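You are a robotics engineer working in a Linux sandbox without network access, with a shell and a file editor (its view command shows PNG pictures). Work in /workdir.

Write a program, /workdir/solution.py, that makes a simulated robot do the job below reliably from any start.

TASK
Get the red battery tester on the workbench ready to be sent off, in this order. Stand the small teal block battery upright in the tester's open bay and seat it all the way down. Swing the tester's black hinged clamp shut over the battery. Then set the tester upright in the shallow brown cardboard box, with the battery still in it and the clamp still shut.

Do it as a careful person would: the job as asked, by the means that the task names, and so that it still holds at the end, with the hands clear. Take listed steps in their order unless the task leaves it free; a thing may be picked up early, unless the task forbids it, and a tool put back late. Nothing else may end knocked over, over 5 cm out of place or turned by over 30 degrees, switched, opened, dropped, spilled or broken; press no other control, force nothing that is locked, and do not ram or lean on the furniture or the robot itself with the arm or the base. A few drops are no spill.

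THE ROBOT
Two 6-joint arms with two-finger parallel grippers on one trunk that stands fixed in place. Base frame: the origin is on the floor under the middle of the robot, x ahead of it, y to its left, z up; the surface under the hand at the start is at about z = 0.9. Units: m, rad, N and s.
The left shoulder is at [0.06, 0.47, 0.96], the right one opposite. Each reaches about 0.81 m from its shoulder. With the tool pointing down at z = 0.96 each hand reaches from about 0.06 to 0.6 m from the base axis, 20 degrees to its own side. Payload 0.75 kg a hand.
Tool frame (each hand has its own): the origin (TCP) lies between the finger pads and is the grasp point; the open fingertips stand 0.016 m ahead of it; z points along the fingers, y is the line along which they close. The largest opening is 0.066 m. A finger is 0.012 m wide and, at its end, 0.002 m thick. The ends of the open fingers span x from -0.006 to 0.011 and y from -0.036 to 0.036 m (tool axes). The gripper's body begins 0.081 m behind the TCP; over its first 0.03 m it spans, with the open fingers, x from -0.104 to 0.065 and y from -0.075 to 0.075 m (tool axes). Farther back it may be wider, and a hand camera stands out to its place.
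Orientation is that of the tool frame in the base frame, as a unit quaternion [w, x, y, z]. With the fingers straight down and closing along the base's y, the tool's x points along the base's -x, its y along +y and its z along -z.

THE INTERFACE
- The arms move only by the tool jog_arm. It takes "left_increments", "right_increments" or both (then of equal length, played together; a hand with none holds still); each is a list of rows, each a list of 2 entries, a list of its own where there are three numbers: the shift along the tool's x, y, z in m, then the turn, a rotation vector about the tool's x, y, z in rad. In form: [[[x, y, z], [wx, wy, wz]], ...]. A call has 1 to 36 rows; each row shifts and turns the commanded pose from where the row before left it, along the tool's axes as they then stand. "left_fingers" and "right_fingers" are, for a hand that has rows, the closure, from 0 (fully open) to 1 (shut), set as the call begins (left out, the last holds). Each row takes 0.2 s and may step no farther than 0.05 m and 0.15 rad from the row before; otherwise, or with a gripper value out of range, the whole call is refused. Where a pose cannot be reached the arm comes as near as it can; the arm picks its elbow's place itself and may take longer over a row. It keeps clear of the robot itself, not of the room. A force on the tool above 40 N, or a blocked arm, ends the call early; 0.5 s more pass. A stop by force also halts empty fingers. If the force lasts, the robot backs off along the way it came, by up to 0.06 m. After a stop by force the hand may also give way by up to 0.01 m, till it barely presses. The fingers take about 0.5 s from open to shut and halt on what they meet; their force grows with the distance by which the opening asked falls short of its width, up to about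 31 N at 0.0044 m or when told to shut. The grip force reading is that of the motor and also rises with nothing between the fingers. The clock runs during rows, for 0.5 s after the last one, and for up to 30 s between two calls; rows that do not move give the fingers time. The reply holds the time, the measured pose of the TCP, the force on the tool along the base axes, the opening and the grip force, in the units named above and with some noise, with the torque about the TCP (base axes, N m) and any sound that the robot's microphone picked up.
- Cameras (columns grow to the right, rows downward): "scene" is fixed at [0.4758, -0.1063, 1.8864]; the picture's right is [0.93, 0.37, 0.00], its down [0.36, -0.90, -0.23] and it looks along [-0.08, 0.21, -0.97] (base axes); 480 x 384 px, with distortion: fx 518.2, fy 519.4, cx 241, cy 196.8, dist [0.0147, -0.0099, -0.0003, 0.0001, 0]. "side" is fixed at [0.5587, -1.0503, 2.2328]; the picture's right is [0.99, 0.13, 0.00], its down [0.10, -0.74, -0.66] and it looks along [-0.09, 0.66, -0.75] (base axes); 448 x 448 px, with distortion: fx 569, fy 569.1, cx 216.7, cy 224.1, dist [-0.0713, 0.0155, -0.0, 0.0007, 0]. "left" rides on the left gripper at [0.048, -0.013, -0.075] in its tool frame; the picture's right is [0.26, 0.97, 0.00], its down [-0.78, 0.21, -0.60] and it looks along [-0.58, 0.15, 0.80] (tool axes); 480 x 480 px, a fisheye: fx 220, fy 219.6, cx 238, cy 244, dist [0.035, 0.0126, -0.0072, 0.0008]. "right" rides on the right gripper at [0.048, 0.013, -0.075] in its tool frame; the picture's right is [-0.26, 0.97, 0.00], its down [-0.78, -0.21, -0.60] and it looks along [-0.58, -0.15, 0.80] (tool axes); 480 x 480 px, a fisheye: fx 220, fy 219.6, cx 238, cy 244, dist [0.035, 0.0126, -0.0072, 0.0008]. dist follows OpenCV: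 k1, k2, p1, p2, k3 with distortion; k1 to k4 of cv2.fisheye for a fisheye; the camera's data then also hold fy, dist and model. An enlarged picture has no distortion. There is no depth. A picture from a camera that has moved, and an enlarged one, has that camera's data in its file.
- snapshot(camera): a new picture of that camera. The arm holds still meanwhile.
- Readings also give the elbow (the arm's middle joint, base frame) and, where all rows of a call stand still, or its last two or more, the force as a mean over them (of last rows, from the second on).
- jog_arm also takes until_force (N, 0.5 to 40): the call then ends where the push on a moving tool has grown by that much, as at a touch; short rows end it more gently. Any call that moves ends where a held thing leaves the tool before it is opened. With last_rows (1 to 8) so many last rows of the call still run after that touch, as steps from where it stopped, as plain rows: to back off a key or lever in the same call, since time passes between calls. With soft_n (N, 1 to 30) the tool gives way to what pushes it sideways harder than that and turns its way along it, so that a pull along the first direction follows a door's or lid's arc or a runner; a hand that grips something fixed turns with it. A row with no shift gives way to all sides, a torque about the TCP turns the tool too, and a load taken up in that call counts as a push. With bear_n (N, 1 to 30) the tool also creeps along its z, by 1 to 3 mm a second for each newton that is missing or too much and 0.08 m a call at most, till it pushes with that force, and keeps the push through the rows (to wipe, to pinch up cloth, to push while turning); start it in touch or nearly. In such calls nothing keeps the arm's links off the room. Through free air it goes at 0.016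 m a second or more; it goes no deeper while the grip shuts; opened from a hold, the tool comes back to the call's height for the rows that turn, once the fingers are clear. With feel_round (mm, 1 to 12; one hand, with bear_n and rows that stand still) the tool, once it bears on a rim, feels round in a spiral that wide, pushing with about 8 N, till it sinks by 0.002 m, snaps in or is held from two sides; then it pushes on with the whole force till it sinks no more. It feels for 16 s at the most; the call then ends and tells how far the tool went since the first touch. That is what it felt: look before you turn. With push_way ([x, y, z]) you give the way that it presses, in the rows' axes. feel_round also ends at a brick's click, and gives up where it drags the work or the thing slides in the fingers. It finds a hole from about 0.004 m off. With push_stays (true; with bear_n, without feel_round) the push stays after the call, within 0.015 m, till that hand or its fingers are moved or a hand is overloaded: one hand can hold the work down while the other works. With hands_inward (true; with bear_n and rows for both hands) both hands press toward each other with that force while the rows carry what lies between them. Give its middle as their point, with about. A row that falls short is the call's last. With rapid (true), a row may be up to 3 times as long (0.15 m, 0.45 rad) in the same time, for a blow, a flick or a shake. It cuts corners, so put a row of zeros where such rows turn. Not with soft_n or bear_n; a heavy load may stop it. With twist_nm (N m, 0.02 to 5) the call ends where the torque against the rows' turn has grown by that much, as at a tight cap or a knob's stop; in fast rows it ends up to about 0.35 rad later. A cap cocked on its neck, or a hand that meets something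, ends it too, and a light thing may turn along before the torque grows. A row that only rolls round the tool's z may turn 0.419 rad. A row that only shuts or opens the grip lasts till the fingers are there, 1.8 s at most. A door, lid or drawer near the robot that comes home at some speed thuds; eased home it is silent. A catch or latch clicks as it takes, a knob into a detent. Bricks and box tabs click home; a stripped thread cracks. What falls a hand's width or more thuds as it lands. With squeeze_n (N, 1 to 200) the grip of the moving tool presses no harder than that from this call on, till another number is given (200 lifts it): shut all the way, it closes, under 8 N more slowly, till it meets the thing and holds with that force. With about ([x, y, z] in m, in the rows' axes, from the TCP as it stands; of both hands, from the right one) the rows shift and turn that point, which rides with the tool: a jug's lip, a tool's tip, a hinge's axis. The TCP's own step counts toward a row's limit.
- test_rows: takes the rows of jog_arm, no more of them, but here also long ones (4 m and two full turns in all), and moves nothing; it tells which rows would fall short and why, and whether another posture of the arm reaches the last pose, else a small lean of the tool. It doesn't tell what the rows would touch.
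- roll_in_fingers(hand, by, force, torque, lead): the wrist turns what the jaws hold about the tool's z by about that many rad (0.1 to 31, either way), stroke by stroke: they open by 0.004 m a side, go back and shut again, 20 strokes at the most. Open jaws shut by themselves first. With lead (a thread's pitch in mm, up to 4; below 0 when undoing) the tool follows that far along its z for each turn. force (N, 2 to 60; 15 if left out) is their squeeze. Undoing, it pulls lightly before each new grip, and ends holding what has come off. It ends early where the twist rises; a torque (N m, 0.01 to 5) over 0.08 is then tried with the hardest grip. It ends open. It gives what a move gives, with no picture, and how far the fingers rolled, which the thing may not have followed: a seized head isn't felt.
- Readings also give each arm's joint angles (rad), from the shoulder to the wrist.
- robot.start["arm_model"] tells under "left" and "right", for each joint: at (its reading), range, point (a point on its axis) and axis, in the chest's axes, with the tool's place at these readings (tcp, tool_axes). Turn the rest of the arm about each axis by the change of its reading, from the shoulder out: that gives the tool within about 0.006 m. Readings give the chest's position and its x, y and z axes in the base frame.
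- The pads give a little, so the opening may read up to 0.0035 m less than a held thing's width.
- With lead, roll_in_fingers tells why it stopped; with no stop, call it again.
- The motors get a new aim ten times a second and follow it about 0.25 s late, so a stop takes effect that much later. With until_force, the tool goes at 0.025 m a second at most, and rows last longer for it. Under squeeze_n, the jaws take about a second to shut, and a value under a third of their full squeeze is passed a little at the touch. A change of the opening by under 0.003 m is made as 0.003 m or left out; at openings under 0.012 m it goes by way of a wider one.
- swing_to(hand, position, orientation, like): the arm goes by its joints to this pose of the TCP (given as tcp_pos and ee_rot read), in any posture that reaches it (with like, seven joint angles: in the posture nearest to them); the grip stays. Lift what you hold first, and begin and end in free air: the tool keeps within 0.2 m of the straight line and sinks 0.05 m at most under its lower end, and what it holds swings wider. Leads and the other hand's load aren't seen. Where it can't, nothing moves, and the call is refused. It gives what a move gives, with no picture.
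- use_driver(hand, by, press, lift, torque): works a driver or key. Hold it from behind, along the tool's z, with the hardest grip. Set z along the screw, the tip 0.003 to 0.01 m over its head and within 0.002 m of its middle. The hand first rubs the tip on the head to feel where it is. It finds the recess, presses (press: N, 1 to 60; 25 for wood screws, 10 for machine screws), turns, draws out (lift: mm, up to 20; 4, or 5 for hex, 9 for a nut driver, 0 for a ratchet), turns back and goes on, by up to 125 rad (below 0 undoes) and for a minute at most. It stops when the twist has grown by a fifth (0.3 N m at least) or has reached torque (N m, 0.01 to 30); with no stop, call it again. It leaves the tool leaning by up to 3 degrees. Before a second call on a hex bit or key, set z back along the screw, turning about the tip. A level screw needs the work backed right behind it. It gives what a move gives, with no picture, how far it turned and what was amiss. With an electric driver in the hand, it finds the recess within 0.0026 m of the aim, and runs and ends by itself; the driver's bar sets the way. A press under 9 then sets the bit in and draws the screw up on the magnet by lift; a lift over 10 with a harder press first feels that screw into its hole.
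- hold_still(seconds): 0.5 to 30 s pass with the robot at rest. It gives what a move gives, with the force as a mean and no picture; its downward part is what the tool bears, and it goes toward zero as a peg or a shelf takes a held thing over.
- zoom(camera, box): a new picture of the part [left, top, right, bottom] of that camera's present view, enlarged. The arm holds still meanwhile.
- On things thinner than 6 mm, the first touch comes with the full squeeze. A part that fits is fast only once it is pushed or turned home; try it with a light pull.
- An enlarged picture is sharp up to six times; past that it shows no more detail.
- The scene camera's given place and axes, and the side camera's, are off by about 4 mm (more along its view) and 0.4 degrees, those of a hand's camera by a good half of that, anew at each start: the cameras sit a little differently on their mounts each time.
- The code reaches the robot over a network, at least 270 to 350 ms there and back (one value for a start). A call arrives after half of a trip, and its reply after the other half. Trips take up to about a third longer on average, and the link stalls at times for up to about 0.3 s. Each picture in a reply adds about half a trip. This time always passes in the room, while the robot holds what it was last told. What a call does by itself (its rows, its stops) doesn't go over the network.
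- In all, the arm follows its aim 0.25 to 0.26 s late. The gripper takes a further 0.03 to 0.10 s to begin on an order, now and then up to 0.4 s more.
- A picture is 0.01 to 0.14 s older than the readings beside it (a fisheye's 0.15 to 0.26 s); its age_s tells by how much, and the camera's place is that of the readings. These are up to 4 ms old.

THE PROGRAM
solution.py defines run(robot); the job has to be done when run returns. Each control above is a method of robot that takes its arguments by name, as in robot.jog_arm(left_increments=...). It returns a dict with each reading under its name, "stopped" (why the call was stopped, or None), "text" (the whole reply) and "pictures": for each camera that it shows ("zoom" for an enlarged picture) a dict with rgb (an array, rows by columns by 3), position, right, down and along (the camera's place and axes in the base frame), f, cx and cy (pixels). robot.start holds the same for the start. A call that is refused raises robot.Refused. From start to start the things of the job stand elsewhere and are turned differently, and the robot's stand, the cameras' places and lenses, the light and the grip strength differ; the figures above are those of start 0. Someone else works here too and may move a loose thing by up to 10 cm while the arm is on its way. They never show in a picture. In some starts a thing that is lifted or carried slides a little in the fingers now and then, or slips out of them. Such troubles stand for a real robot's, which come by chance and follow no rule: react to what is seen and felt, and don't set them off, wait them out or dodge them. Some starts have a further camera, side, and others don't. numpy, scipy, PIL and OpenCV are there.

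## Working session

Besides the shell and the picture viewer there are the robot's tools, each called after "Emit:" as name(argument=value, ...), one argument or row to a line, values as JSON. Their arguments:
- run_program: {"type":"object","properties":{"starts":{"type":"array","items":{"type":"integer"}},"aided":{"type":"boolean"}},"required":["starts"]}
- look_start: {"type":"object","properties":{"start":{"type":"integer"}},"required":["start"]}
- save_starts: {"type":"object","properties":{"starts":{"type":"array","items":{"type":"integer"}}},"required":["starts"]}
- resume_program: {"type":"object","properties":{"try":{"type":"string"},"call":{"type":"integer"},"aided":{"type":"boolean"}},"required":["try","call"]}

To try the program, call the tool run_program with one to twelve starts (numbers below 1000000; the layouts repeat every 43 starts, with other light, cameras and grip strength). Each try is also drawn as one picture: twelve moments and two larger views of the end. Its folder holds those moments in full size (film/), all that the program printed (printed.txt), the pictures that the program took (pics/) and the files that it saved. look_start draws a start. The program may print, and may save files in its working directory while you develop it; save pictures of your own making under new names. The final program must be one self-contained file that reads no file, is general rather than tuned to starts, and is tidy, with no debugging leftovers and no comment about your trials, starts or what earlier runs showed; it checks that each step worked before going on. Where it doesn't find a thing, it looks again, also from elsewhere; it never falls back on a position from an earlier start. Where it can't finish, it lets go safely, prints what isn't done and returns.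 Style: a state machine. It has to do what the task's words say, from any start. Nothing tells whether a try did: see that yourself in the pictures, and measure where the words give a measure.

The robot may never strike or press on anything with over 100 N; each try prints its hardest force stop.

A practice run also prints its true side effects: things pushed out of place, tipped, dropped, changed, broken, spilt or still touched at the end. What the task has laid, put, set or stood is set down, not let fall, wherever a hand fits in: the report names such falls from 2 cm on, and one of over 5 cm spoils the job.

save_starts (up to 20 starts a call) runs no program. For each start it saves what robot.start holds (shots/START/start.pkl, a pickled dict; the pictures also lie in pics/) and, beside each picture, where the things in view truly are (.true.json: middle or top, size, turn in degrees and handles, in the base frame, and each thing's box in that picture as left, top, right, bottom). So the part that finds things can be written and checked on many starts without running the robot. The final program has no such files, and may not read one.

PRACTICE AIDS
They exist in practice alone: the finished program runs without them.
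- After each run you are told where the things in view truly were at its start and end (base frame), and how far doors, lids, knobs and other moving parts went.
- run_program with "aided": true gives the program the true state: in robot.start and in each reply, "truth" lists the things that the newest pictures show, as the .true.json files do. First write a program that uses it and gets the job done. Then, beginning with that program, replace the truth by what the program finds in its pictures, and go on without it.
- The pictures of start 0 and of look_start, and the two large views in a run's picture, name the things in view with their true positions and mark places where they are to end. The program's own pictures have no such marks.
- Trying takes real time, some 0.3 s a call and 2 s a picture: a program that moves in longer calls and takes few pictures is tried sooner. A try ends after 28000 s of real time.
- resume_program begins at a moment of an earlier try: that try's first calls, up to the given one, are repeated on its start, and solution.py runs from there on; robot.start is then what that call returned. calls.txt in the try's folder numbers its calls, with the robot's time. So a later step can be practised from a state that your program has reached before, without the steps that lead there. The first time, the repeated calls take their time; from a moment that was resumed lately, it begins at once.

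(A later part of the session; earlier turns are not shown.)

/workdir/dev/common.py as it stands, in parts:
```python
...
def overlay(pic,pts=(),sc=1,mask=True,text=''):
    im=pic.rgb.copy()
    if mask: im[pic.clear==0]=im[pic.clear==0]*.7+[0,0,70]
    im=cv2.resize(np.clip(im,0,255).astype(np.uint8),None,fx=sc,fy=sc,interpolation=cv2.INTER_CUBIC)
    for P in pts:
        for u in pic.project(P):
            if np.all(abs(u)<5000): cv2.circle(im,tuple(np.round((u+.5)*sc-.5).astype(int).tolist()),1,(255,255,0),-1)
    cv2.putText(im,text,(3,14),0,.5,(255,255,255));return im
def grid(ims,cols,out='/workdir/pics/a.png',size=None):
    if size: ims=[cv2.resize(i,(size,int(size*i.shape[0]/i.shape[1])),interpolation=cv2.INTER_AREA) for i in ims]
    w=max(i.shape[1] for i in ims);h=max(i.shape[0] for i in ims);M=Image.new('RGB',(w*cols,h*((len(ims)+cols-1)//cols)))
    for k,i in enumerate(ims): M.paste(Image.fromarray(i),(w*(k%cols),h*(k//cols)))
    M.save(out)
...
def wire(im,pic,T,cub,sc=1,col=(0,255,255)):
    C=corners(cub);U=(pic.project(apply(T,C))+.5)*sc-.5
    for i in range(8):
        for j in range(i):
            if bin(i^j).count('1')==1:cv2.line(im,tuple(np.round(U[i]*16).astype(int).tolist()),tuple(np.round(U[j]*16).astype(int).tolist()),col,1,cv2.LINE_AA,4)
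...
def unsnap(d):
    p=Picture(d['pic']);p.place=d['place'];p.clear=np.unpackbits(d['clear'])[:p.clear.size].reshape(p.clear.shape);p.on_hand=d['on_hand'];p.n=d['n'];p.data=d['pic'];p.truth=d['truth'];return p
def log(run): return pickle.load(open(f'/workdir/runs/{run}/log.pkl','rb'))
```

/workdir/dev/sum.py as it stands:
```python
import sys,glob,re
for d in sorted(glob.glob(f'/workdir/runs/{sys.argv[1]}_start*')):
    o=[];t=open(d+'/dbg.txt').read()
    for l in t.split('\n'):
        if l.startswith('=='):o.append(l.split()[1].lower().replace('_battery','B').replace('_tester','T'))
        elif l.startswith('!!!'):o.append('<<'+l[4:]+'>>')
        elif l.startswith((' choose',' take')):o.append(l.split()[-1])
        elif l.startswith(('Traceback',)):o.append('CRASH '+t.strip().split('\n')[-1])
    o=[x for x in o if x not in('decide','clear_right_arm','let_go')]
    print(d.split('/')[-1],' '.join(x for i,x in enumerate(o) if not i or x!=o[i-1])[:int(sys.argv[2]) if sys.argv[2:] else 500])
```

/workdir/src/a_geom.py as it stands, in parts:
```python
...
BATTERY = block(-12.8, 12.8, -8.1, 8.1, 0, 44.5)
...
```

Emit:
run_program(
  starts=[19,26,27,29,30,31,32,33],
  aided=true,
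)

```text
start 19: the program ran to its end; ended at 257 s after 141 calls; force stops 0; side effects: none; picture: runs/025_start19/film.png
truly, at the start (base frame, m): block battery middle [0.385, 0.337, 0.924], turned 133.0 degrees; battery tester bay top [0.643, 0.294, 0.93], turned -71.0 degrees; battery tester contact clamp middle [0.63, 0.332, 1.016], turned to 115.0 degrees (shut 0.0, open 115.0); battery tester middle [0.619, 0.259, 0.939], turned 19.0 degrees; ornament box top [0.487, 0.004, 0.904], turned -177.0 degrees; empty can middle [0.4, -0.4, 0.961], turned -90.0 degrees; pool water tester read button middle [0.537, 0.5, 0.943], slid to -0.0 (shut 0.0, open 0.004); ornament box middle [0.487, 0.004, 0.93], turned -177.0 degrees; battery tester test button middle [0.658, 0.249, 0.938], slid to -0.0 (shut 0.0, open 0.004); pool water tester light cap middle [0.637, 0.5, 0.973], turned to -0.0 degrees (shut 0.0, open 110.0)
truly, at the end (base frame, m): block battery middle [0.419, -0.016, 0.958], turned 3.0 degrees; battery tester bay top [0.419, -0.016, 0.934], turned -87.0 degrees; battery tester contact clamp middle [0.42, -0.021, 0.988], turned to 1.1 degrees (shut 0.0, open 115.0); battery tester middle [0.387, -0.043, 0.943], turned 3.0 degrees; ornament box top [0.487, 0.004, 0.904], turned -177.0 degrees; empty can middle [0.4, -0.4, 0.961], turned -90.0 degrees; battery tester test button middle [0.422, -0.063, 0.942], slid to -0.0 (shut 0.0, open 0.004); ornament box middle [0.487, 0.004, 0.93], turned -177.0 degrees
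truly, parts that move: battery tester contact clamp turns from 0 (shut) to 115 (open) degrees: 115 at the start, 1.1 to 115 on the way, 1.1 at the end; pool water tester read button slides from 0 (shut) to 4 (open) mm: -0 at the start, -0 to -0 on the way, -0 at the end; battery tester test button slides from 0 (shut) to 4 (open) mm: -0 at the start, -0 to -0 on the way, -0 at the end; pool water tester light cap turns from 0 (shut) to 110 (open) degrees: -0 at the start, -0 to -0 on the way, -0 at the end; battery drawer slides from 0 (shut) to 400 (open) mm: 0 at the start, 0 to 0 on the way, 0 at the end; pool test drawer slides from 0 (shut) to 400 (open) mm: 0 at the start, 0 to 0 on the way, 0 at the end; bulb drawer slides from 0 (shut) to 400 (open) mm: 0 at the start, 0 to 0 on the way, 0 at the end; date label printer power switch turns from 0 (shut) to 36 (open) degrees: -0 at the start, -0 to -0 on the way, -0 at the end
Done.

start 26: the program ran to its end; ended at 166 s after 87 calls; force stops 0; side effects: none; picture: runs/025_start26/film.png
truly, at the start (base frame, m): block battery middle [0.434, 0.245, 0.924], turned -59.0 degrees; battery tester bay top [0.42, 0.128, 0.93], turned 27.0 degrees; battery tester contact clamp middle [0.385, 0.109, 1.016], turned to 115.0 degrees (shut 0.0, open 115.0); battery tester middle [0.458, 0.109, 0.939], turned 117.0 degrees; ornament box top [0.55, -0.15, 0.904], turned 180.0 degrees; battery tester test button middle [0.462, 0.149, 0.938], slid to -0.0 (shut 0.0, open 0.004); ornament box middle [0.55, -0.15, 0.93], turned 180.0 degrees; pool water tester read button middle [0.587, 0.35, 0.943], slid to -0.0 (shut 0.0, open 0.004)
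truly, at the end (base frame, m): block battery middle [0.439, -0.08, 0.958], turned 69.0 degrees; battery tester bay top [0.439, -0.08, 0.934], turned -21.0 degrees; battery tester contact clamp middle [0.444, -0.082, 0.988], turned to 1.1 degrees (shut 0.0, open 115.0); battery tester middle [0.451, -0.121, 0.943], turned 69.0 degrees; ornament box top [0.55, -0.15, 0.904], turned 180.0 degrees; empty can middle [0.45, -0.55, 0.961], turned -90.0 degrees; pool water tester read button middle [0.587, 0.35, 0.943], slid to -0.0 (shut 0.0, open 0.004); battery tester test button middle [0.483, -0.097, 0.942], slid to -0.0 (shut 0.0, open 0.004)
truly, parts that move: battery tester contact clamp turns from 0 (shut) to 115 (open) degrees: 115 at the start, 1.1 to 115 on the way, 1.1 at the end; battery tester test button slides from 0 (shut) to 4 (open) mm: -0 at the start, -0 to -0 on the way, -0 at the end; pool water tester read button slides from 0 (shut) to 4 (open) mm: -0 at the start, -0 to -0 on the way, -0 at the end; pool water tester light cap turns from 0 (shut) to 110 (open) degrees: -0 at the start, -0 to -0 on the way, -0 at the end; battery drawer slides from 0 (shut) to 400 (open) mm: 0 at the start, 0 to 0 on the way, 0 at the end; pool test drawer slides from 0 (shut) to 400 (open) mm: 0 at the start, 0 to 0 on the way, 0 at the end
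Done.

start 27: the program ran to its end; ended at 242 s after 134 calls; force stops 0; side effects: none; picture: runs/025_start27/film.png
truly, at the start (base frame, m): block battery middle [0.518, 0.361, 0.924], turned -89.0 degrees; battery tester bay top [0.421, 0.197, 0.93], turned 85.0 degrees; battery tester contact clamp middle [0.418, 0.157, 1.016], turned to 115.0 degrees (shut 0.0, open 115.0); battery tester middle [0.457, 0.219, 0.939], turned 175.0 degrees; ornament box top [0.5, -0.05, 0.904], turned -180.0 degrees; empty can middle [0.4, -0.45, 0.961], turned -90.0 degrees; battery tester test button middle [0.425, 0.244, 0.938], slid to -0.0 (shut 0.0, open 0.004); pool water tester read button middle [0.537, 0.45, 0.943], slid to -0.0 (shut 0.0, open 0.004); pool water tester light cap middle [0.637, 0.45, 0.973], turned to -0.0 degrees (shut 0.0, open 110.0); pool water tester middle [0.6, 0.45, 0.922], turned -90.0 degrees; test vial middle [0.68, 0.33, 0.931], turned -180.0 degrees; battery drawer middle [0.497, 0.35, 0.742], slid to 0.0 (shut 0.0, open 0.4)
truly, at the end (base frame, m): block battery middle [0.427, -0.068, 0.958], turned 0.0 degrees; battery tester bay top [0.427, -0.07, 0.934], turned -90.0 degrees; battery tester contact clamp middle [0.427, -0.075, 0.988], turned to 1.2 degrees (shut 0.0, open 115.0); battery tester middle [0.393, -0.095, 0.943], turned 0.0 degrees; ornament box top [0.5, -0.05, 0.904], turned -180.0 degrees; empty can middle [0.4, -0.45, 0.961], turned -90.0 degrees; battery tester test button middle [0.427, -0.117, 0.942], slid to -0.0 (shut 0.0, open 0.004); ornament box middle [0.5, -0.05, 0.93], turned -180.0 degrees; pool water tester read button middle [0.537, 0.45, 0.943], slid to -0.0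 (shut 0.0, open 0.004)
truly, parts that move: battery tester contact clamp turns from 0 (shut) to 115 (open) degrees: 115 at the start, 1.2 to 115 on the way, 1.2 at the end; battery tester test button slides from 0 (shut) to 4 (open) mm: -0 at the start, -0 to -0 on the way, -0 at the end; pool water tester read button slides from 0 (shut) to 4 (open) mm: -0 at the start, -0 to -0 on the way, -0 at the end; pool water tester light cap turns from 0 (shut) to 110 (open) degrees: -0 at the start, -0 to -0 on the way, -0 at the end; battery drawer slides from 0 (shut) to 400 (open) mm: 0 at the start, 0 to 0 on the way, 0 at the end; bulb drawer slides from 0 (shut) to 400 (open) mm: 0 at the start, 0 to 0 on the way, 0 at the end; pool test drawer slides from 0 (shut) to 400 (open) mm: 0 at the start, 0 to 0 on the way, 0 at the end; date label printer power switch turns from 0 (shut) to 36 (open) degrees: -0 at the start, -0 to -0 on the way, -0 at the end
Done.

start 29: the program ran to its end; ended at 230 s after 117 calls; force stops 0; side effects: none; picture: runs/025_start29/film.png
truly, at the start (base frame, m): block battery middle [0.532, 0.185, 0.924], turned -34.0 degrees; battery tester bay top [0.496, 0.096, 0.93], turned -95.0 degrees; battery tester contact clamp middle [0.499, 0.136, 1.016], turned to 115.0 degrees (shut 0.0, open 115.0); battery tester middle [0.46, 0.074, 0.939], turned -5.0 degrees; ornament box top [0.59, -0.15, 0.904], turned 0.0 degrees; battery tester test button middle [0.492, 0.049, 0.938], slid to -0.0 (shut 0.0, open 0.004); pool water tester read button middle [0.587, 0.35, 0.943], slid to -0.0 (shut 0.0, open 0.004); ornament box middle [0.59, -0.15, 0.93], turned 0.0 degrees; pool water tester middle [0.65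, 0.35, 0.922], turned -90.0 degrees; pool water tester light cap middle [0.687, 0.35, 0.973], turned to -0.0 degrees (shut 0.0, open 110.0)
truly, at the end (base frame, m): block battery middle [0.477, -0.086, 0.958], turned 60.0 degrees; battery tester bay top [0.477, -0.087, 0.934], turned -30.0 degrees; battery tester contact clamp middle [0.482, -0.089, 0.988], turned to 1.1 degrees (shut 0.0, open 115.0); battery tester middle [0.482, -0.129, 0.943], turned 60.0 degrees; ornament box top [0.59, -0.15, 0.904], turned 0.0 degrees; empty can middle [0.45, -0.55, 0.961], turned -90.0 degrees; pool water tester read button middle [0.587, 0.35, 0.943], slid to -0.0 (shut 0.0, open 0.004); battery tester test button middle [0.518, -0.11, 0.942], slid to -0.0 (shut 0.0, open 0.004)
truly, parts that move: battery tester contact clamp turns from 0 (shut) to 115 (open) degrees: 115 at the start, 1.1 to 115 on the way, 1.1 at the end; battery tester test button slides from 0 (shut) to 4 (open) mm: -0 at the start, -0 to -0 on the way, -0 at the end; pool water tester read button slides from 0 (shut) to 4 (open) mm: -0 at the start, -0 to -0 on the way, -0 at the end; pool water tester light cap turns from 0 (shut) to 110 (open) degrees: -0 at the start, -0 to -0 on the way, -0 at the end; battery drawer slides from 0 (shut) to 400 (open) mm: 0 at the start, 0 to 0 on the way, 0 at the end; pool test drawer slides from 0 (shut) to 400 (open) mm: 0 at the start, 0 to 0 on the way, 0 at the end; bulb drawer slides from 0 (shut) to 400 (open) mm: 0 at the start, 0 to 0 on the way, 0 at the end; date label printer power switch turns from 0 (shut) to 36 (open) degrees: -0 at the start, -0 to -0 on the way, -0 at the end
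Done.

start 30: the program ran to its end; ended at 262 s after 146 calls; force stops 0; side effects: none; picture: runs/025_start30/film.png
truly, at the start (base frame, m): block battery middle [0.558, 0.206, 0.924], turned 36.0 degrees; battery tester bay top [0.398, 0.139, 0.93], turned -6.0 degrees; battery tester contact clamp middle [0.358, 0.144, 1.016], turned to 115.0 degrees (shut 0.0, open 115.0); battery tester middle [0.419, 0.103, 0.939], turned 84.0 degrees; ornament box top [0.5, -0.15, 0.904], turned 180.0 degrees; battery tester test button middle [0.445, 0.134, 0.938], slid to -0.0 (shut 0.0, open 0.004); ornament box middle [0.5, -0.15, 0.93], turned 180.0 degrees; pool water tester read button middle [0.537, 0.35, 0.943], slid to -0.0 (shut 0.0, open 0.004); pool water tester middle [0.6, 0.35, 0.922], turned -90.0 degrees; pool water tester light cap middle [0.637, 0.35, 0.973], turned to -0.0 degrees (shut 0.0, open 110.0)
truly, at the end (base frame, m): block battery middle [0.422, -0.127, 0.958], turned 40.0 degrees; battery tester bay top [0.424, -0.128, 0.934], turned -50.0 degrees; battery tester contact clamp middle [0.427, -0.131, 0.988], turned to 1.2 degrees (shut 0.0, open 115.0); battery tester middle [0.414, -0.169, 0.943], turned 40.0 degrees; ornament box top [0.5, -0.15, 0.904], turned 180.0 degrees; empty can middle [0.4, -0.55, 0.961], turned -90.0 degrees; pool water tester read button middle [0.537, 0.35, 0.943], slid to -0.0 (shut 0.0, open 0.004); battery tester test button middle [0.454, -0.163, 0.942], slid to -0.0 (shut 0.0, open 0.004); pool water tester light cap middle [0.637, 0.35, 0.973], turned to -0.0 degrees (shut 0.0, open 110.0); pool water tester middle [0.6, 0.35, 0.922], turned -90.0 degrees
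truly, parts that move: battery tester contact clamp turns from 0 (shut) to 115 (open) degrees: 115 at the start, 1.2 to 115 on the way, 1.2 at the end; battery tester test button slides from 0 (shut) to 4 (open) mm: -0 at the start, -0 to -0 on the way, -0 at the end; pool water tester read button slides from 0 (shut) to 4 (open) mm: -0 at the start, -0 to -0 on the way, -0 at the end; pool water tester light cap turns from 0 (shut) to 110 (open) degrees: -0 at the start, -0 to -0 on the way, -0 at the end; battery drawer slides from 0 (shut) to 400 (open) mm: 0 at the start, 0 to 0 on the way, 0 at the end; pool test drawer slides from 0 (shut) to 400 (open) mm: 0 at the start, 0 to 0 on the way, 0 at the end; date label printer power switch turns from 0 (shut) to 36 (open) degrees: -0 at the start, -0 to -0 on the way, -0 at the end; date label printer print button slides from 0 (shut) to 4 (open) mm: -0 at the start, -0 to -0 on the way, -0 at the end
Done.

start 31: the program ran to its end; ended at 655 s after 340 calls; force stops 1, the hardest at 40 N; side effects: tester tipped; picture: runs/025_start31/film.png
truly, at the start (base frame, m): block battery middle [0.48, 0.195, 0.924], turned 101.0 degrees; battery tester bay top [0.635, 0.159, 0.93], turned 119.0 degrees; battery tester contact clamp middle [0.654, 0.124, 1.016], turned to 115.0 degrees (shut 0.0, open 115.0); battery tester middle [0.652, 0.197, 0.939], turned -151.0 degrees; ornament box top [0.55, -0.05, 0.904], turned -180.0 degrees; empty can middle [0.45, -0.45, 0.961], turned -90.0 degrees; battery tester test button middle [0.612, 0.199, 0.938], slid to -0.0 (shut 0.0, open 0.004); ornament box middle [0.55, -0.05, 0.93], turned -180.0 degrees; pool water tester read button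 middle [0.587, 0.45, 0.943], slid to -0.0 (shut 0.0, open 0.004)
truly, at the end (base frame, m): block battery middle [0.519, -0.032, 0.926], turned -168.0 degrees; battery tester bay top [0.515, -0.008, 0.93], turned 102.0 degrees; battery tester contact clamp middle [0.526, -0.062, 0.936], turned to 2.3 degrees (shut 0.0, open 115.0); battery tester middle [0.55, -0.01, 0.955], turned -168.0 degrees; ornament box top [0.55, -0.05, 0.904], turned -180.0 degrees; empty can middle [0.45, -0.45, 0.961], turned -90.0 degrees; battery tester test button middle [0.516, -0.015, 0.977], slid to -0.0 (shut 0.0, open 0.004); ornament box middle [0.55, -0.05, 0.93], turned -180.0 degrees
truly, parts that move: battery tester contact clamp turns from 0 (shut) to 115 (open) degrees: 115 at the start, 1 to 115 on the way, 2.3 at the end; battery tester test button slides from 0 (shut) to 4 (open) mm: -0 at the start, -0 to -0 on the way, -0 at the end; pool water tester read button slides from 0 (shut) to 4 (open) mm: -0 at the start, -0 to -0 on the way, -0 at the end; pool water tester light cap turns from 0 (shut) to 110 (open) degrees: -0 at the start, -0 to -0 on the way, -0 at the end; battery drawer slides from 0 (shut) to 400 (open) mm: 0 at the start, 0 to 0 on the way, 0 at the end; pool test drawer slides from 0 (shut) to 400 (open) mm: 0 at the start, 0 to 0 on the way, 0 at the end; date label printer power switch turns from 0 (shut) to 36 (open) degrees: -0 at the start, -0 to -0 on the way, -0 at the end; date label printer print button slides from 0 (shut) to 4 (open) mm: -0 at the start, -0 to -0 on the way, -0 at the end
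Not done: setting the tester in the box

start 32: the program ran to its end; ended at 219 s after 115 calls; force stops 0; side effects: none; picture: runs/025_start32/film.png
truly, at the start (base frame, m): block battery middle [0.377, 0.203, 0.924], turned 29.0 degrees; battery tester bay top [0.562, 0.187, 0.93], turned -89.0 degrees; battery tester contact clamp middle [0.561, 0.227, 1.016], turned to 115.0 degrees (shut 0.0, open 115.0); battery tester middle [0.529, 0.161, 0.939], turned 1.0 degrees; ornament box top [0.5, -0.05, 0.904], turned -180.0 degrees; empty can middle [0.4, -0.45, 0.961], turned -90.0 degrees; battery tester test button middle [0.564, 0.14, 0.938], slid to -0.0 (shut 0.0, open 0.004); pool water tester read button middle [0.537, 0.45, 0.943], slid to -0.0 (shut 0.0, open 0.004); ornament box middle [0.5, -0.05, 0.93], turned -180.0 degrees
truly, at the end (base frame, m): block battery middle [0.427, -0.075, 0.958], turned -1.0 degrees; battery tester bay top [0.427, -0.074, 0.934], turned -91.0 degrees; battery tester contact clamp middle [0.427, -0.079, 0.988], turned to 1.1 degrees (shut 0.0, open 115.0); battery tester middle [0.393, -0.099, 0.943], turned -1.0 degrees; ornament box top [0.5, -0.05, 0.904], turned -180.0 degrees; empty can middle [0.4, -0.45, 0.961], turned -90.0 degrees; ornament box middle [0.5, -0.05, 0.93], turned -180.0 degrees; battery tester test button middle [0.427, -0.121, 0.942], slid to -0.0 (shut 0.0, open 0.004); pool water tester read button middle [0.537, 0.45, 0.943], slid to -0.0 (shut 0.0, open 0.004)
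truly, parts that move: battery tester contact clamp turns from 0 (shut) to 115 (open) degrees: 115 at the start, 1.1 to 115 on the way, 1.1 at the end; battery tester test button slides from 0 (shut) to 4 (open) mm: -0 at the start, -0 to -0 on the way, -0 at the end; pool water tester read button slides from 0 (shut) to 4 (open) mm: -0 at the start, -0 to -0 on the way, -0 at the end; pool water tester light cap turns from 0 (shut) to 110 (open) degrees: -0 at the start, -0 to -0 on the way, -0 at the end; battery drawer slides from 0 (shut) to 400 (open) mm: 0 at the start, 0 to 0 on the way, 0 at the end; pool test drawer slides from 0 (shut) to 400 (open) mm: 0 at the start, 0 to 0 on the way, 0 at the end; date label printer power switch turns from 0 (shut) to 36 (open) degrees: -0 at the start, -0 to -0 on the way, -0 at the end; date label printer print button slides from 0 (shut) to 4 (open) mm: -0 at the start, -0 to -0 on the way, -0 at the end
Done.

start 33: the program ran to its end; ended at 201 s after 111 calls; force stops 0; side effects: none; picture: runs/025_start33/film.png
truly, at the start (base frame, m): block battery middle [0.359, 0.277, 0.924], turned 64.0 degrees; battery tester bay top [0.624, 0.229, 0.93], turned -89.0 degrees; battery tester contact clamp middle [0.624, 0.269, 1.016], turned to 115.0 degrees (shut 0.0, open 115.0); battery tester middle [0.591, 0.203, 0.939], turned 1.0 degrees; ornament box top [0.543, -0.042, 0.904], turned -11.0 degrees; empty can middle [0.4, -0.5, 0.961], turned -90.0 degrees; pool water tester read button middle [0.537, 0.4, 0.943], slid to -0.0 (shut 0.0, open 0.004); battery tester test button middle [0.625, 0.182, 0.938], slid to -0.0 (shut 0.0, open 0.004); ornament box middle [0.543, -0.042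, 0.93], turned -11.0 degrees; pool water tester middle [0.6, 0.4, 0.922], turned -90.0 degrees; pool water tester light cap middle [0.637, 0.4, 0.973], turned to -0.0 degrees (shut 0.0, open 110.0)
truly, at the end (base frame, m): block battery middle [0.479, -0.006, 0.958], turned 32.0 degrees; battery tester bay top [0.476, -0.006, 0.934], turned -59.0 degrees; battery tester contact clamp middle [0.479, -0.01, 0.988], turned to 1.0 degrees (shut 0.0, open 115.0); battery tester middle [0.46, -0.045, 0.943], turned 31.0 degrees; ornament box top [0.543, -0.042, 0.904], turned -11.0 degrees; empty can middle [0.4, -0.5, 0.961], turned -90.0 degrees; pool water tester read button middle [0.537, 0.4, 0.943], slid to -0.0 (shut 0.0, open 0.004); battery tester test button middle [0.501, -0.046, 0.942], slid to -0.0 (shut 0.0, open 0.004); ornament box middle [0.543, -0.042, 0.93], turned -11.0 degrees; pool water tester light cap middle [0.637, 0.4, 0.973], turned to -0.0 degrees (shut 0.0, open 110.0); pool water tester middle [0.6, 0.4, 0.922], turned -90.0 degrees
truly, parts that move: battery tester contact clamp turns from 0 (shut) to 115 (open) degrees: 115 at the start, 0.7 to 115 on the way, 1 at the end; pool water tester read button slides from 0 (shut) to 4 (open) mm: -0 at the start, -0 to -0 on the way, -0 at the end; battery tester test button slides from 0 (shut) to 4 (open) mm: -0 at the start, -0 to -0 on the way, -0 at the end; pool water tester light cap turns from 0 (shut) to 110 (open) degrees: -0 at the start, -0 to -0 on the way, -0 at the end; battery drawer slides from 0 (shut) to 400 (open) mm: 0 at the start, 0 to 0 on the way, 0 at the end; pool test drawer slides from 0 (shut) to 400 (open) mm: 0 at the start, 0 to 0 on the way, 0 at the end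; date label printer power switch turns from 0 (shut) to 36 (open) degrees: -0 at the start, -0 to -0 on the way, -0 at the end
Done.
```

```bash
cd /workdir; python3 dev/sum.py 025 900; awk '/== TAKE_TESTER/{f=1} f{print; n++} n>48{exit}' runs/025_start31/dbg.txt | cut -c1-200
```

```text
025_start19 survey shift h-0t50 inspect shift h180t40 takeB h90t15 seatB inspect shut_clamp h180t30 inspect takeT h-90t48P boxT inspect withdraw
025_start26 survey takeB h90t15 seatB inspect shut_clamp h180t45 inspect takeT h-90t48P boxT inspect withdraw
025_start27 survey shift h-0t-30 takeB h90t25 seatB inspect shut_clamp h180t45 inspect shift h90t-0 inspect takeT h-90t48P boxT inspect withdraw
025_start29 survey shift h-90t48P inspect takeB h90t25 seatB inspect shut_clamp h-0t45 inspect takeT h-90t48P boxT inspect withdraw
025_start30 survey shift h-90t48P inspect shift h-0t30 takeB h90t25 seatB inspect shut_clamp h180t45 inspect takeT h-90t48P boxT inspect withdraw
025_start31 survey shift h90t35 <<the arm stopped short (stopped in row 5 (left hand): the held thing left the tool; the commanded pose is now the measured one)>> survey shift h90t30 <<the tester has moved>> survey <<the tester is hard to get at>> survey shift h90t55 <<the arm stopped short (stopped in row 3 (left hand): the force on the tool passed its limit at 40 N (the readings are from after the stop); the commanded pose is now the measured one)>> survey shift h180t55 inspect shift h90t-0 <<the battery does not sit right in the fingers>> survey shift h90t-0 <<the battery is not seen where it was>> survey shift h90t-0 <<the battery does not sit right in the fingers>> survey shift h90t-0 <<the battery is not seen where it was>> survey takeB h180t30 seatB inspect shut_clamp h160t45 inspect takeT h90t40 boxT <<the arm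 stopped short (stopped in row 10 (left hand): the held thing left the tool; the co
025_start32 survey shift h-90t44P inspect takeB h90t15 seatB inspect shut_clamp h180t30 inspect takeT h-90t48P boxT inspect withdraw
025_start33 survey takeB h-0t30 seatB inspect shut_clamp h-0t45 inspect shift h-0t50 inspect takeT h-90t48P boxT inspect withdraw
== TAKE_TESTER T(601,187,0.0 y-178 l0.0) BNone cl0 loadedTrue dq[0 -0 0 -1 1 -4] off[3 5 -1]
 choose h90t40
 take tester h90t40
   search_tester #303 0.96 0.96 318 (602,186,0.8 y-178 l0.2)
   .304 t600 n16 p[567 208 86] e[1 2 -4] q[5 6]8 s58 F7 op56/0 t[602 182 39]-177/0 a[571 159 54]-178/0 cl1  
   refit_tester #305 0.82 0.82 319 (601,186,-0.6 y-178 l0.5)
   .306 t602 n5 p[565 188 71] e[-1 1 2] q[-5 20]8 s60 F6 op56/0 t[602 182 39]-177/0 a[571 159 54]-178/0 cl1  
   .307 t603 n1 p[566 186 69] e[-1 -0 0] q[-7 37]6 s58 F25 op56/0 t[602 182 39]-177/0 a[571 159 54]-178/0 cl1  
   refit_tester #308 0.82 0.82 271 (600,186,0.3 y-178 l0.3)
   .309 t606 n5 p[570 170 53] e[4 -2 1] q[6 11]8 s54 F22 op56/0 t[602 182 39]-177/0 a[571 159 54]-178/0 cl1  
   .310 t607 n1 p[566 171 50] e[-1 -1 -2] q[47 -3]9 s57 F27 op56/1 t[601 182 39]-177/0 a[570 159 54]-178/0 cl1  
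   .311 t608 n2 p[566 171 49] e[-0 -0 3] q[13 -2]3 s59 F13 op55/0 t[601 182 39]-177/0 a[570 159 54]-178/0 cl1  
   .312 t611 n8 p[566 171 49] e[0 -0 4] q[9 6]8 s60 F21 op40/33 t[601 182 39]-177/0 a[569 159 54]-177/0 cl1  
   best_fit #313 0.77 0.77 123 (600,187,0.2 y-178 l0.9)
   tip in load [33.9 22.5 35.4] turn [-2 0 -0]
   .314 t613 n4 p[565 173 55] e[-2 2 -9] q[44 30]12 s57 F12 op40/33 t[600 185 45]-177/1 a[568 161 60]-177/1 cl1  
   .315 t614 n3 p[568 171 65] e[2 -0 0] q[54 10]14 s53 F8 op40/33 t[603 182 55]-177/0 a[571 159 69]-177/0 cl1  
   best_fit #316 0.75 0.75 122 (602,187,15.6 y-178 l1.0)
   tip in load [33.9 22.4 35.4] turn [-1 0 0]
== BOX_TESTER T(600,185,0.0 y-178 l0.0) BNone cl0 loadedTrue dq[1 0 -0 -1 1 -4] off[3 6 -0]
   .317 t617 n6 p[565 170 140] e[-2 -0 -3] q[9 39]11 s28 F28 op40/33 t[601 182 130]-177/0 a[569 158 145]-177/0 cl1  
   best_fit #318 0.73 0.73 118 (599,186,90.9 y-178 l0.6)
   tip in load [33.9 22.4 35.5] turn [-1 0 0]
   .319 t621 n15 p[475 14 153] e[42 65 10] q[-73 152]413 s53 F11 op0/18 t[550 -10 55]-168/89 a[519 -32 26]-168/92 cl2 stopped in row 10 (left hand): the held thing left the tool; the commanded pose is
   .320 t622 n0 p[474 15 150] e[41 66 7] q[9 -13]25 s52 F25 op0/17 t[550 -10 55]-168/89 a[519 -32 26]-168/92 cl2  
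!!! the arm stopped short (stopped in row 10 (left hand): the held thing left the tool; the commanded pose is now the measured one)
== LET_GO T(600,185,0.0 y-178 l0.0) BNone cl0 loadedTrue dq[1 0 -0 -1 1 -4] off[3 6 -0]
   .321 t624 n4 p[475 16 150] e[42 66 7] q[10 6]6 s52 F17 op56/0 t[550 -10 55]-168/89 a[519 -32 26]-168/92 cl2  
== SURVEY T(600,185,0.0 y-178 l0.0) BNone cl0 loadedTrue dq[1 0 -0 -1 1 -4] off[3 6 -0]
   .322 t628 n18 p[307 190 279] e[2 -2 -0] q[36 4]10 s51 F7 op66/0 t[550 -10 55]-168/89 a[519 -32 26]-168/92 cl2  
   .324 t631 n8 p[302 191 277] e[-2 -1 -3] q[40 -7]8 s70 F22 op66/0 t[550 -10 55]-168/89 a[519 -32 26]-168/92 cl2  
   search_tester #326 0.26 0.26 90 (503,-14,-0.1 y-167 l0.0)
   search_tester #327 0.35 0.35 150 (480,144,-0.2 y112 l0.0)
   search_tester #323 0.16 0.16 43 (585,-12,0.9 y-65 l9.5)
   search_tester #325 0.38 0.38 84 (677,-52,-22.2 y158 l2.1)
!!! the tester was not found
== LET_GO T(600,185,0.0 y-178 l0.0) BNone cl0 loadedTrue dq[1 0 -0 -1 1 -4] off[3 6 -0]
== SURVEY T(600,185,0.0 y-178 l0.0) BNone cl0 loadedTrue dq[1 0 -0 -1 1 -4] off[3 6 -0]
   .328 t638 n12 p[366 261 281] e[0 -0 1] q[7 2]7 s53 F22 op66/0 t[550 -10 55]-168/89 a[519 -32 26]-168/92 cl2  
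   .330 t641 n8 p[365 263 279] e[-0 2 -1] q[34 -0]2 s72 F21 op66/0 t[550 -10 55]-168/89 a[519 -32 26]-168/92 cl2  
   search_tester #332 0.27 0.27 95 (503,-14,-0.1 y-167 l0.0)
   search_tester #333 0.36 0.36 133 (511,145,-0.2 y-166 l0.0)
   search_tester #329 0.16 0.16 65 (621,16,19.4 y-32 l6.1)
   search_tester #331 0.16 0.18 36 (547,-58,-29.5 y89 l3.9)
!!! the tester was not found
== LET_GO T(600,185,0.0 y-178 l0.0) BNone cl0 loadedTrue dq[1 0 -0 -1 1 -4] off[3 6 -0]
== SURVEY T(600,185,0.0 y-178 l0.0) BNone cl0 loadedTrue dq[1 0 -0 -1 1 -4] off[3 6 -0]
   .334 t647 n8 p[245 149 278] e[0 -0 -2] q[1 19]5 s52 F24 op66/0 t[550 -10 55]-168/89 a[519 -32 26]-168/92 cl2  
   .336 t650 n8 p[245 149 281] e[0 0 1] q[35 -1]4 s68 F23 op66/0 t[550 -10 55]-168/89 a[519 -32 26]-168/92 cl2  
```

View /workdir/runs/025_start31/film.png

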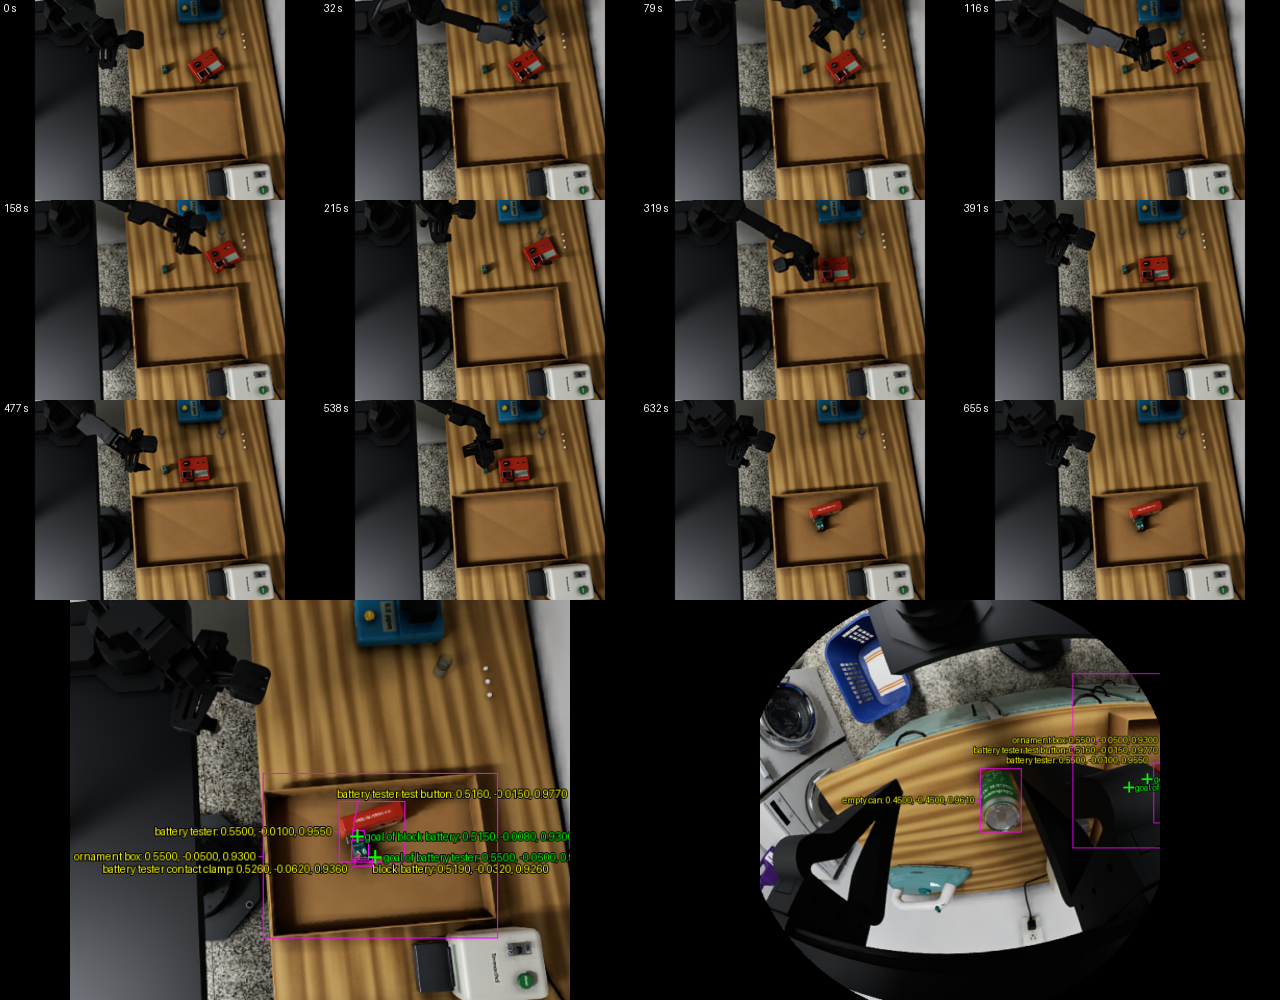

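```bash
cd /workdir; f=runs/025_start31/dbg.txt; grep -n "^== \(DECIDE\)\|!!!" $f | cut -c1-130 | head -24; sed -n '22,44p' $f | cut -c1-170
```

```text
24:== DECIDE T(650,200,0.0 y-151 l0.0) B(477,199,0.0 y100 l0.0) cl115 loadedFalse dq[-0 0 -0 -1 2 -5] off[2 1 0]
47:!!! the arm stopped short (stopped in row 5 (left hand): the held thing left the tool; the commanded pose is now the measured o
70:== DECIDE T(639,199,0.0 y-150 l0.0) B(477,199,0.0 y99 l0.0) cl115 loadedFalse dq[0 0 -0 -1 1 -5] off[1 2 1]
77:!!! the tester has moved
101:== DECIDE T(727,235,0.0 y-158 l0.0) B(477,200,0.0 y101 l0.0) cl115 loadedFalse dq[0 0 -0 -1 1 -4] off[2 5 -0]
102:!!! the tester is hard to get at
127:== DECIDE T(727,234,0.0 y-158 l0.0) B(478,199,0.0 y100 l0.0) cl115 loadedFalse dq[0 0 -0 -1 1 -4] off[2 6 -1]
143:!!! the arm stopped short (stopped in row 3 (left hand): the force on the tool passed its limit at 40 N (the readings are from
176:== DECIDE T(719,249,0.0 y-159 l0.0) B(476,197,0.0 y100 l0.0) cl115 loadedFalse dq[0 0 -0 -1 1 -4] off[1 5 -1]
224:== DECIDE T(599,188,0.0 y-180 l0.0) B(476,197,0.0 y100 l0.0) cl115 loadedFalse dq[0 0 -0 -1 1 -4] off[1 4 -1]
236:!!! the battery does not sit right in the fingers
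270:== DECIDE T(600,188,0.0 y-179 l0.0) B(477,198,0.0 y100 l0.0) cl115 loadedFalse dq[0 0 -0 -1 1 -4] off[1 5 -0]
279:!!! the battery is not seen where it was
302:== DECIDE T(600,189,0.0 y-180 l0.0) B(477,199,0.0 y100 l0.0) cl115 loadedFalse dq[0 0 -0 -1 1 -4] off[2 4 -0]
314:!!! the battery does not sit right in the fingers
346:== DECIDE T(600,188,0.0 y-180 l0.0) B(480,195,0.0 y100 l0.0) cl115 loadedFalse dq[0 0 -0 -1 1 -4] off[2 4 -0]
354:!!! the battery is not seen where it was
377:== DECIDE T(600,190,0.0 y-180 l0.0) B(479,197,0.0 y100 l0.0) cl115 loadedFalse dq[0 0 -0 -1 1 -4] off[2 4 0]
431:== DECIDE T(601,186,0.0 y-178 l0.0) BNone cl115 loadedTrue dq[0 0 -0 -1 1 -4] off[2 4 -0]
448:== DECIDE T(601,187,0.0 y-178 l0.0) BNone cl0 loadedTrue dq[0 -0 0 -1 1 -4] off[3 5 -1]
474:!!! the arm stopped short (stopped in row 10 (left hand): the held thing left the tool; the commanded pose is now the measured
484:!!! the tester was not found
493:!!! the tester was not found
502:!!! the tester was not found
   .15 t32 n15 p[690 312 121] e[-1 -2 -4] q[-5 6]19 s28 F30 op66/0 t[652 197 39]-151/0 a[480 195 24]101/0 cl115  
   find_obstacles [731 335 26 16 60] [677 458 132 72 60] [753 515 47 26 96] [715 451 33 55 96] [626 438 46 78 96] [759 523 38 15 132] [704 476 36 25 132] [624 419 70 43 1
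== DECIDE T(650,200,0.0 y-151 l0.0) B(477,199,0.0 y100 l0.0) cl115 loadedFalse dq[-0 0 -0 -1 2 -5] off[2 1 0]
== SHIFT T(650,200,0.0 y-151 l0.0) B(477,199,0.0 y100 l0.0) cl115 loadedFalse dq[-0 0 -0 -1 2 -5] off[2 1 0]
 take tester h90t35
   search_tester #17 0.88 0.88 365 (650,200,0.8 y-151 l0.3)
   .18 t43 n22 p[613 201 96] e[0 4 3] q[14 -5]9 s46 F15 op56/0 t[652 197 39]-151/0 a[480 195 24]101/0 cl115  
   refit_tester #19 0.87 0.87 413 (651,200,1.0 y-151 l0.2)
   .20 t45 n6 p[620 183 65] e[-1 -1 -5] q[-9 16]5 s41 F25 op56/0 t[652 197 39]-151/0 a[480 195 24]101/0 cl115  
   .21 t46 n1 p[622 182 69] e[0 -2 -2] q[31 11]5 s40 F9 op56/0 t[652 197 39]-151/0 a[480 195 24]101/0 cl115  
   .22 t47 n1 p[622 184 68] e[1 0 -2] q[35 -4]7 s40 F27 op56/0 t[652 197 39]-151/0 a[480 195 24]101/0 cl115  
   refit_tester #23 0.87 0.87 353 (651,201,-0.1 y-151 l0.2)
   .24 t50 n4 p[628 173 58] e[1 0 6] q[-6 7]10 s35 F13 op56/0 t[652 197 39]-151/0 a[480 195 24]101/0 cl115  
   .25 t51 n1 p[627 173 50] e[-1 0 -3] q[-2 -8]12 s36 F6 op56/0 t[652 197 39]-151/0 a[480 195 24]101/0 cl115  
   .26 t52 n2 p[628 172 49] e[1 -1 4] q[-4 -15]6 s36 F14 op56/0 t[653 196 39]-151/0 a[480 195 24]101/0 cl115  
   .27 t55 n8 p[628 172 49] e[1 -1 3] q[-4 -15]8 s36 F7 op40/32 t[653 196 39]-151/0 a[480 195 24]101/0 cl115  
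   best_fit #28 0.83 0.83 201 (652,199,-0.2 y-151 l0.4)
   tip in load [34.2 19.3 34.7] turn [-0 0 -0]
   .29 t57 n4 p[626 171 64] e[-2 -0 -0] q[32 -4]11 s31 F18 op40/34 t[651 195 54]-151/1 a[480 195 24]101/0 cl115  
   .30 t58 n1 p[626 172 61] e[-2 0 -3] q[34 -17]22 s32 F24 op40/33 t[652 196 51]-151/1 a[480 195 24]101/0 cl115  
   best_fit #31 0.81 0.81 197 (650,200,11.7 y-152 l0.8)
   tip in load [34.3 19.3 34.6] turn [-0 0 -0]
 put (470,320,0.0 y150 l0.0)
```

```bash
cd /workdir; f=runs/025_start31/dbg.txt; sed -n '45,46p;128,143p' $f | cut -c1-170; sed -n '225,236p;271,279p' $f | cut -c1-170; cat > dev/v25.py <<'E'
from common import *
# battery fits by call number
ims=[]
for a in sys.argv[1:]:
    run,ns=a.split(':');ns=list(map(int,ns.split(',')))
    for k,d in log(run):
        if d and 'p' in d and d['p']['n'] in ns and k in('best_fit','fit_held_battery','search_battery'):
            p=unsnap(d['p']);im=overlay(p,text=f"{k} {p.n}");wire(im,p,d['seen'],BATTERY);ims.append(im)
            im=np.clip(p.rgb*2.5,0,255).astype(np.uint8);ims.append(im)
            im=overlay(p,mask=False);im[p.teal]=255;ims.append(im)
grid(ims,6,size=270)
E
grep -n "best_fit\|fit_held" $f | awk -F: '$1>225 && $1<356' | cut -c1-90
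```

```text
   .32 t61 n7 p[608 185 128] e[8 -0 -15] q[59 11]23 s31 F17 op0/26 t[641 196 39]-150/0 a[480 195 24]101/0 cl115 stopped in row 5 (left hand): the held thing left the tool
   .33 t62 n0 p[607 186 125] e[7 0 -18] q[10 -13]20 s30 F29 op0/26 t[641 196 39]-150/0 a[480 195 24]101/0 cl115  
== SHIFT T(727,234,0.0 y-158 l0.0) B(478,199,0.0 y100 l0.0) cl115 loadedFalse dq[0 0 -0 -1 1 -4] off[2 6 -1]
 take tester h90t55
   search_tester #85 0.88 0.88 353 (727,235,0.6 y-158 l0.2)
   .86 t184 n19 p[685 252 78] e[1 1 -1] q[1 22]12 s24 F31 op56/0 t[728 232 39]-158/0 a[480 195 24]101/0 cl115  
   refit_tester #87 0.92 0.92 435 (726,235,0.1 y-159 l0.2)
   .88 t187 n5 p[693 232 63] e[1 1 -0] q[3 21]5 s16 F34 op56/0 t[728 232 39]-158/0 a[480 195 24]101/0 cl115  
   refit_tester #89 0.89 0.89 392 (726,235,-0.1 y-158 l0.1)
   .90 t190 n5 p[698 213 50] e[0 -1 -1] q[13 2]10 s9 F35 op56/0 t[728 232 39]-158/0 a[480 195 24]101/0 cl115  
   .91 t191 n2 p[698 211 47] e[0 -2 1] q[14 -8]16 s10 F31 op56/0 t[728 231 39]-158/0 a[480 195 24]101/0 cl115  
   .92 t194 n8 p[698 212 47] e[-0 -1 2] q[19 -26]12 s9 F29 op40/33 t[727 231 40]-158/0 a[480 195 24]101/0 cl115  
   best_fit #93 0.76 0.76 192 (726,234,0.2 y-159 l0.2)
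   tip in load [34.3 22.1 35.6] turn [-1 -0 -0]
   .94 t196 n4 p[698 213 49] e[-0 1 -13] q[36 -8]7 s6 F16 op40/33 t[727 232 41]-158/1 a[480 195 24]101/0 cl115  
   .95 t197 n4 p[695 213 57] e[-2 1 -5] q[62 21]14 s7 F35 op40/33 t[725 232 49]-158/1 a[480 195 24]101/0 cl115 stopped in row 3 (left hand): the force on the tool passed 
   .96 t198 n0 p[695 214 51] e[-3 2 -11] q[12 -12]14 s7 F33 op40/33 t[724 233 43]-158/2 a[480 195 24]101/0 cl115  
!!! the arm stopped short (stopped in row 3 (left hand): the force on the tool passed its limit at 40 N (the readings are from after the stop); the commanded pose is now 
== SHIFT T(599,188,0.0 y-180 l0.0) B(476,197,0.0 y100 l0.0) cl115 loadedFalse dq[0 0 -0 -1 1 -4] off[1 4 -1]
 take battery h90t-0
   search_tester #155 0.88 0.88 349 (601,189,0.8 y-180 l0.1)
   .156 t308 n19 p[472 195 84] e[-1 -2 -4] q[44 3]9 s61 F26 op50/0 t[602 185 39]-179/0 a[480 195 24]101/0 cl115  
   best_fit #157 0.90 0.59 34 (478,197,0.6 y100 l0.1)
   .158 t310 n5 p[475 197 63] e[0 0 3] q[8 -5]10 s69 F8 op50/0 t[602 185 39]-179/0 a[480 195 24]101/0 cl115  
   .159 t311 n1 p[475 197 60] e[0 0 0] q[6 -4]8 s70 F7 op50/0 t[602 185 39]-179/0 a[480 195 24]101/0 cl115  
   best_fit #160 0.77 0.52 41 (477,196,-1.0 y100 l1.7)
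   .161 t314 n5 p[475 197 38] e[1 -0 0] q[4 -1]4 s79 F7 op50/0 t[602 185 39]-179/0 a[480 195 24]101/0 cl115  
   .162 t317 n8 p[475 197 37] e[1 1 -0] q[6 -3]5 s79 F16 op25/33 t[602 185 39]-179/0 a[480 194 24]101/0 cl115  
   fit_held_battery #163 0.67 0.25 21 (473,196,-5.4 y100 l1.1)
!!! the battery does not sit right in the fingers
== SHIFT T(600,188,0.0 y-179 l0.0) B(477,198,0.0 y100 l0.0) cl115 loadedFalse dq[0 0 -0 -1 1 -4] off[1 5 -0]
 take battery h90t-0
   search_tester #188 0.90 0.90 355 (601,189,0.6 y-180 l0.1)
   .189 t373 n25 p[474 199 83] e[0 2 -4] q[42 4]2 s62 F21 op50/0 t[602 185 39]-179/0 a[480 194 24]101/0 cl115  
   best_fit #190 0.89 0.59 34 (478,197,0.8 y100 l0.6)
   .191 t376 n5 p[475 197 63] e[-0 0 4] q[-1 5]5 s71 F8 op50/0 t[602 185 39]-179/0 a[480 194 24]101/0 cl115  
   .192 t377 n1 p[475 196 61] e[-0 -0 1] q[-6 12]6 s71 F7 op50/0 t[602 185 39]-179/0 a[480 194 24]101/0 cl115  
   best_fit #193 0.72 0.48 38 (478,196,-0.5 y100 l1.6)
!!! the battery is not seen where it was
229:   best_fit #157 0.90 0.59 34 (478,197,0.6 y100 l0.1)
232:   best_fit #160 0.77 0.52 41 (477,196,-1.0 y100 l1.7)
235:   fit_held_battery #163 0.67 0.25 21 (473,196,-5.4 y100 l1.1)
241:   fit_held_battery #166 0.68 0.29 24 (477,197,15.6 y100 l0.2)
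275:   best_fit #190 0.89 0.59 34 (478,197,0.8 y100 l0.6)
278:   best_fit #193 0.72 0.48 38 (478,196,-0.5 y100 l1.6)
307:   best_fit #211 0.91 0.69 40 (478,196,0.8 y101 l1.5)
310:   best_fit #214 0.75 0.52 41 (478,197,-0.1 y100 l1.0)
313:   fit_held_battery #217 0.66 0.23 19 (474,197,-5.8 y101 l1.0)
318:   fit_held_battery #219 0.68 0.36 30 (480,197,14.0 y100 l0.4)
351:   best_fit #242 0.98 1.00 31 (479,196,1.3 y100 l0.1)
353:   best_fit #244 0.69 0.49 39 (479,195,-1.1 y100 l1.4)
```

```bash
cd /workdir/dev; python3 v25.py 025_start31:157,160,163,166,242,244
```

```text
(no output)
```

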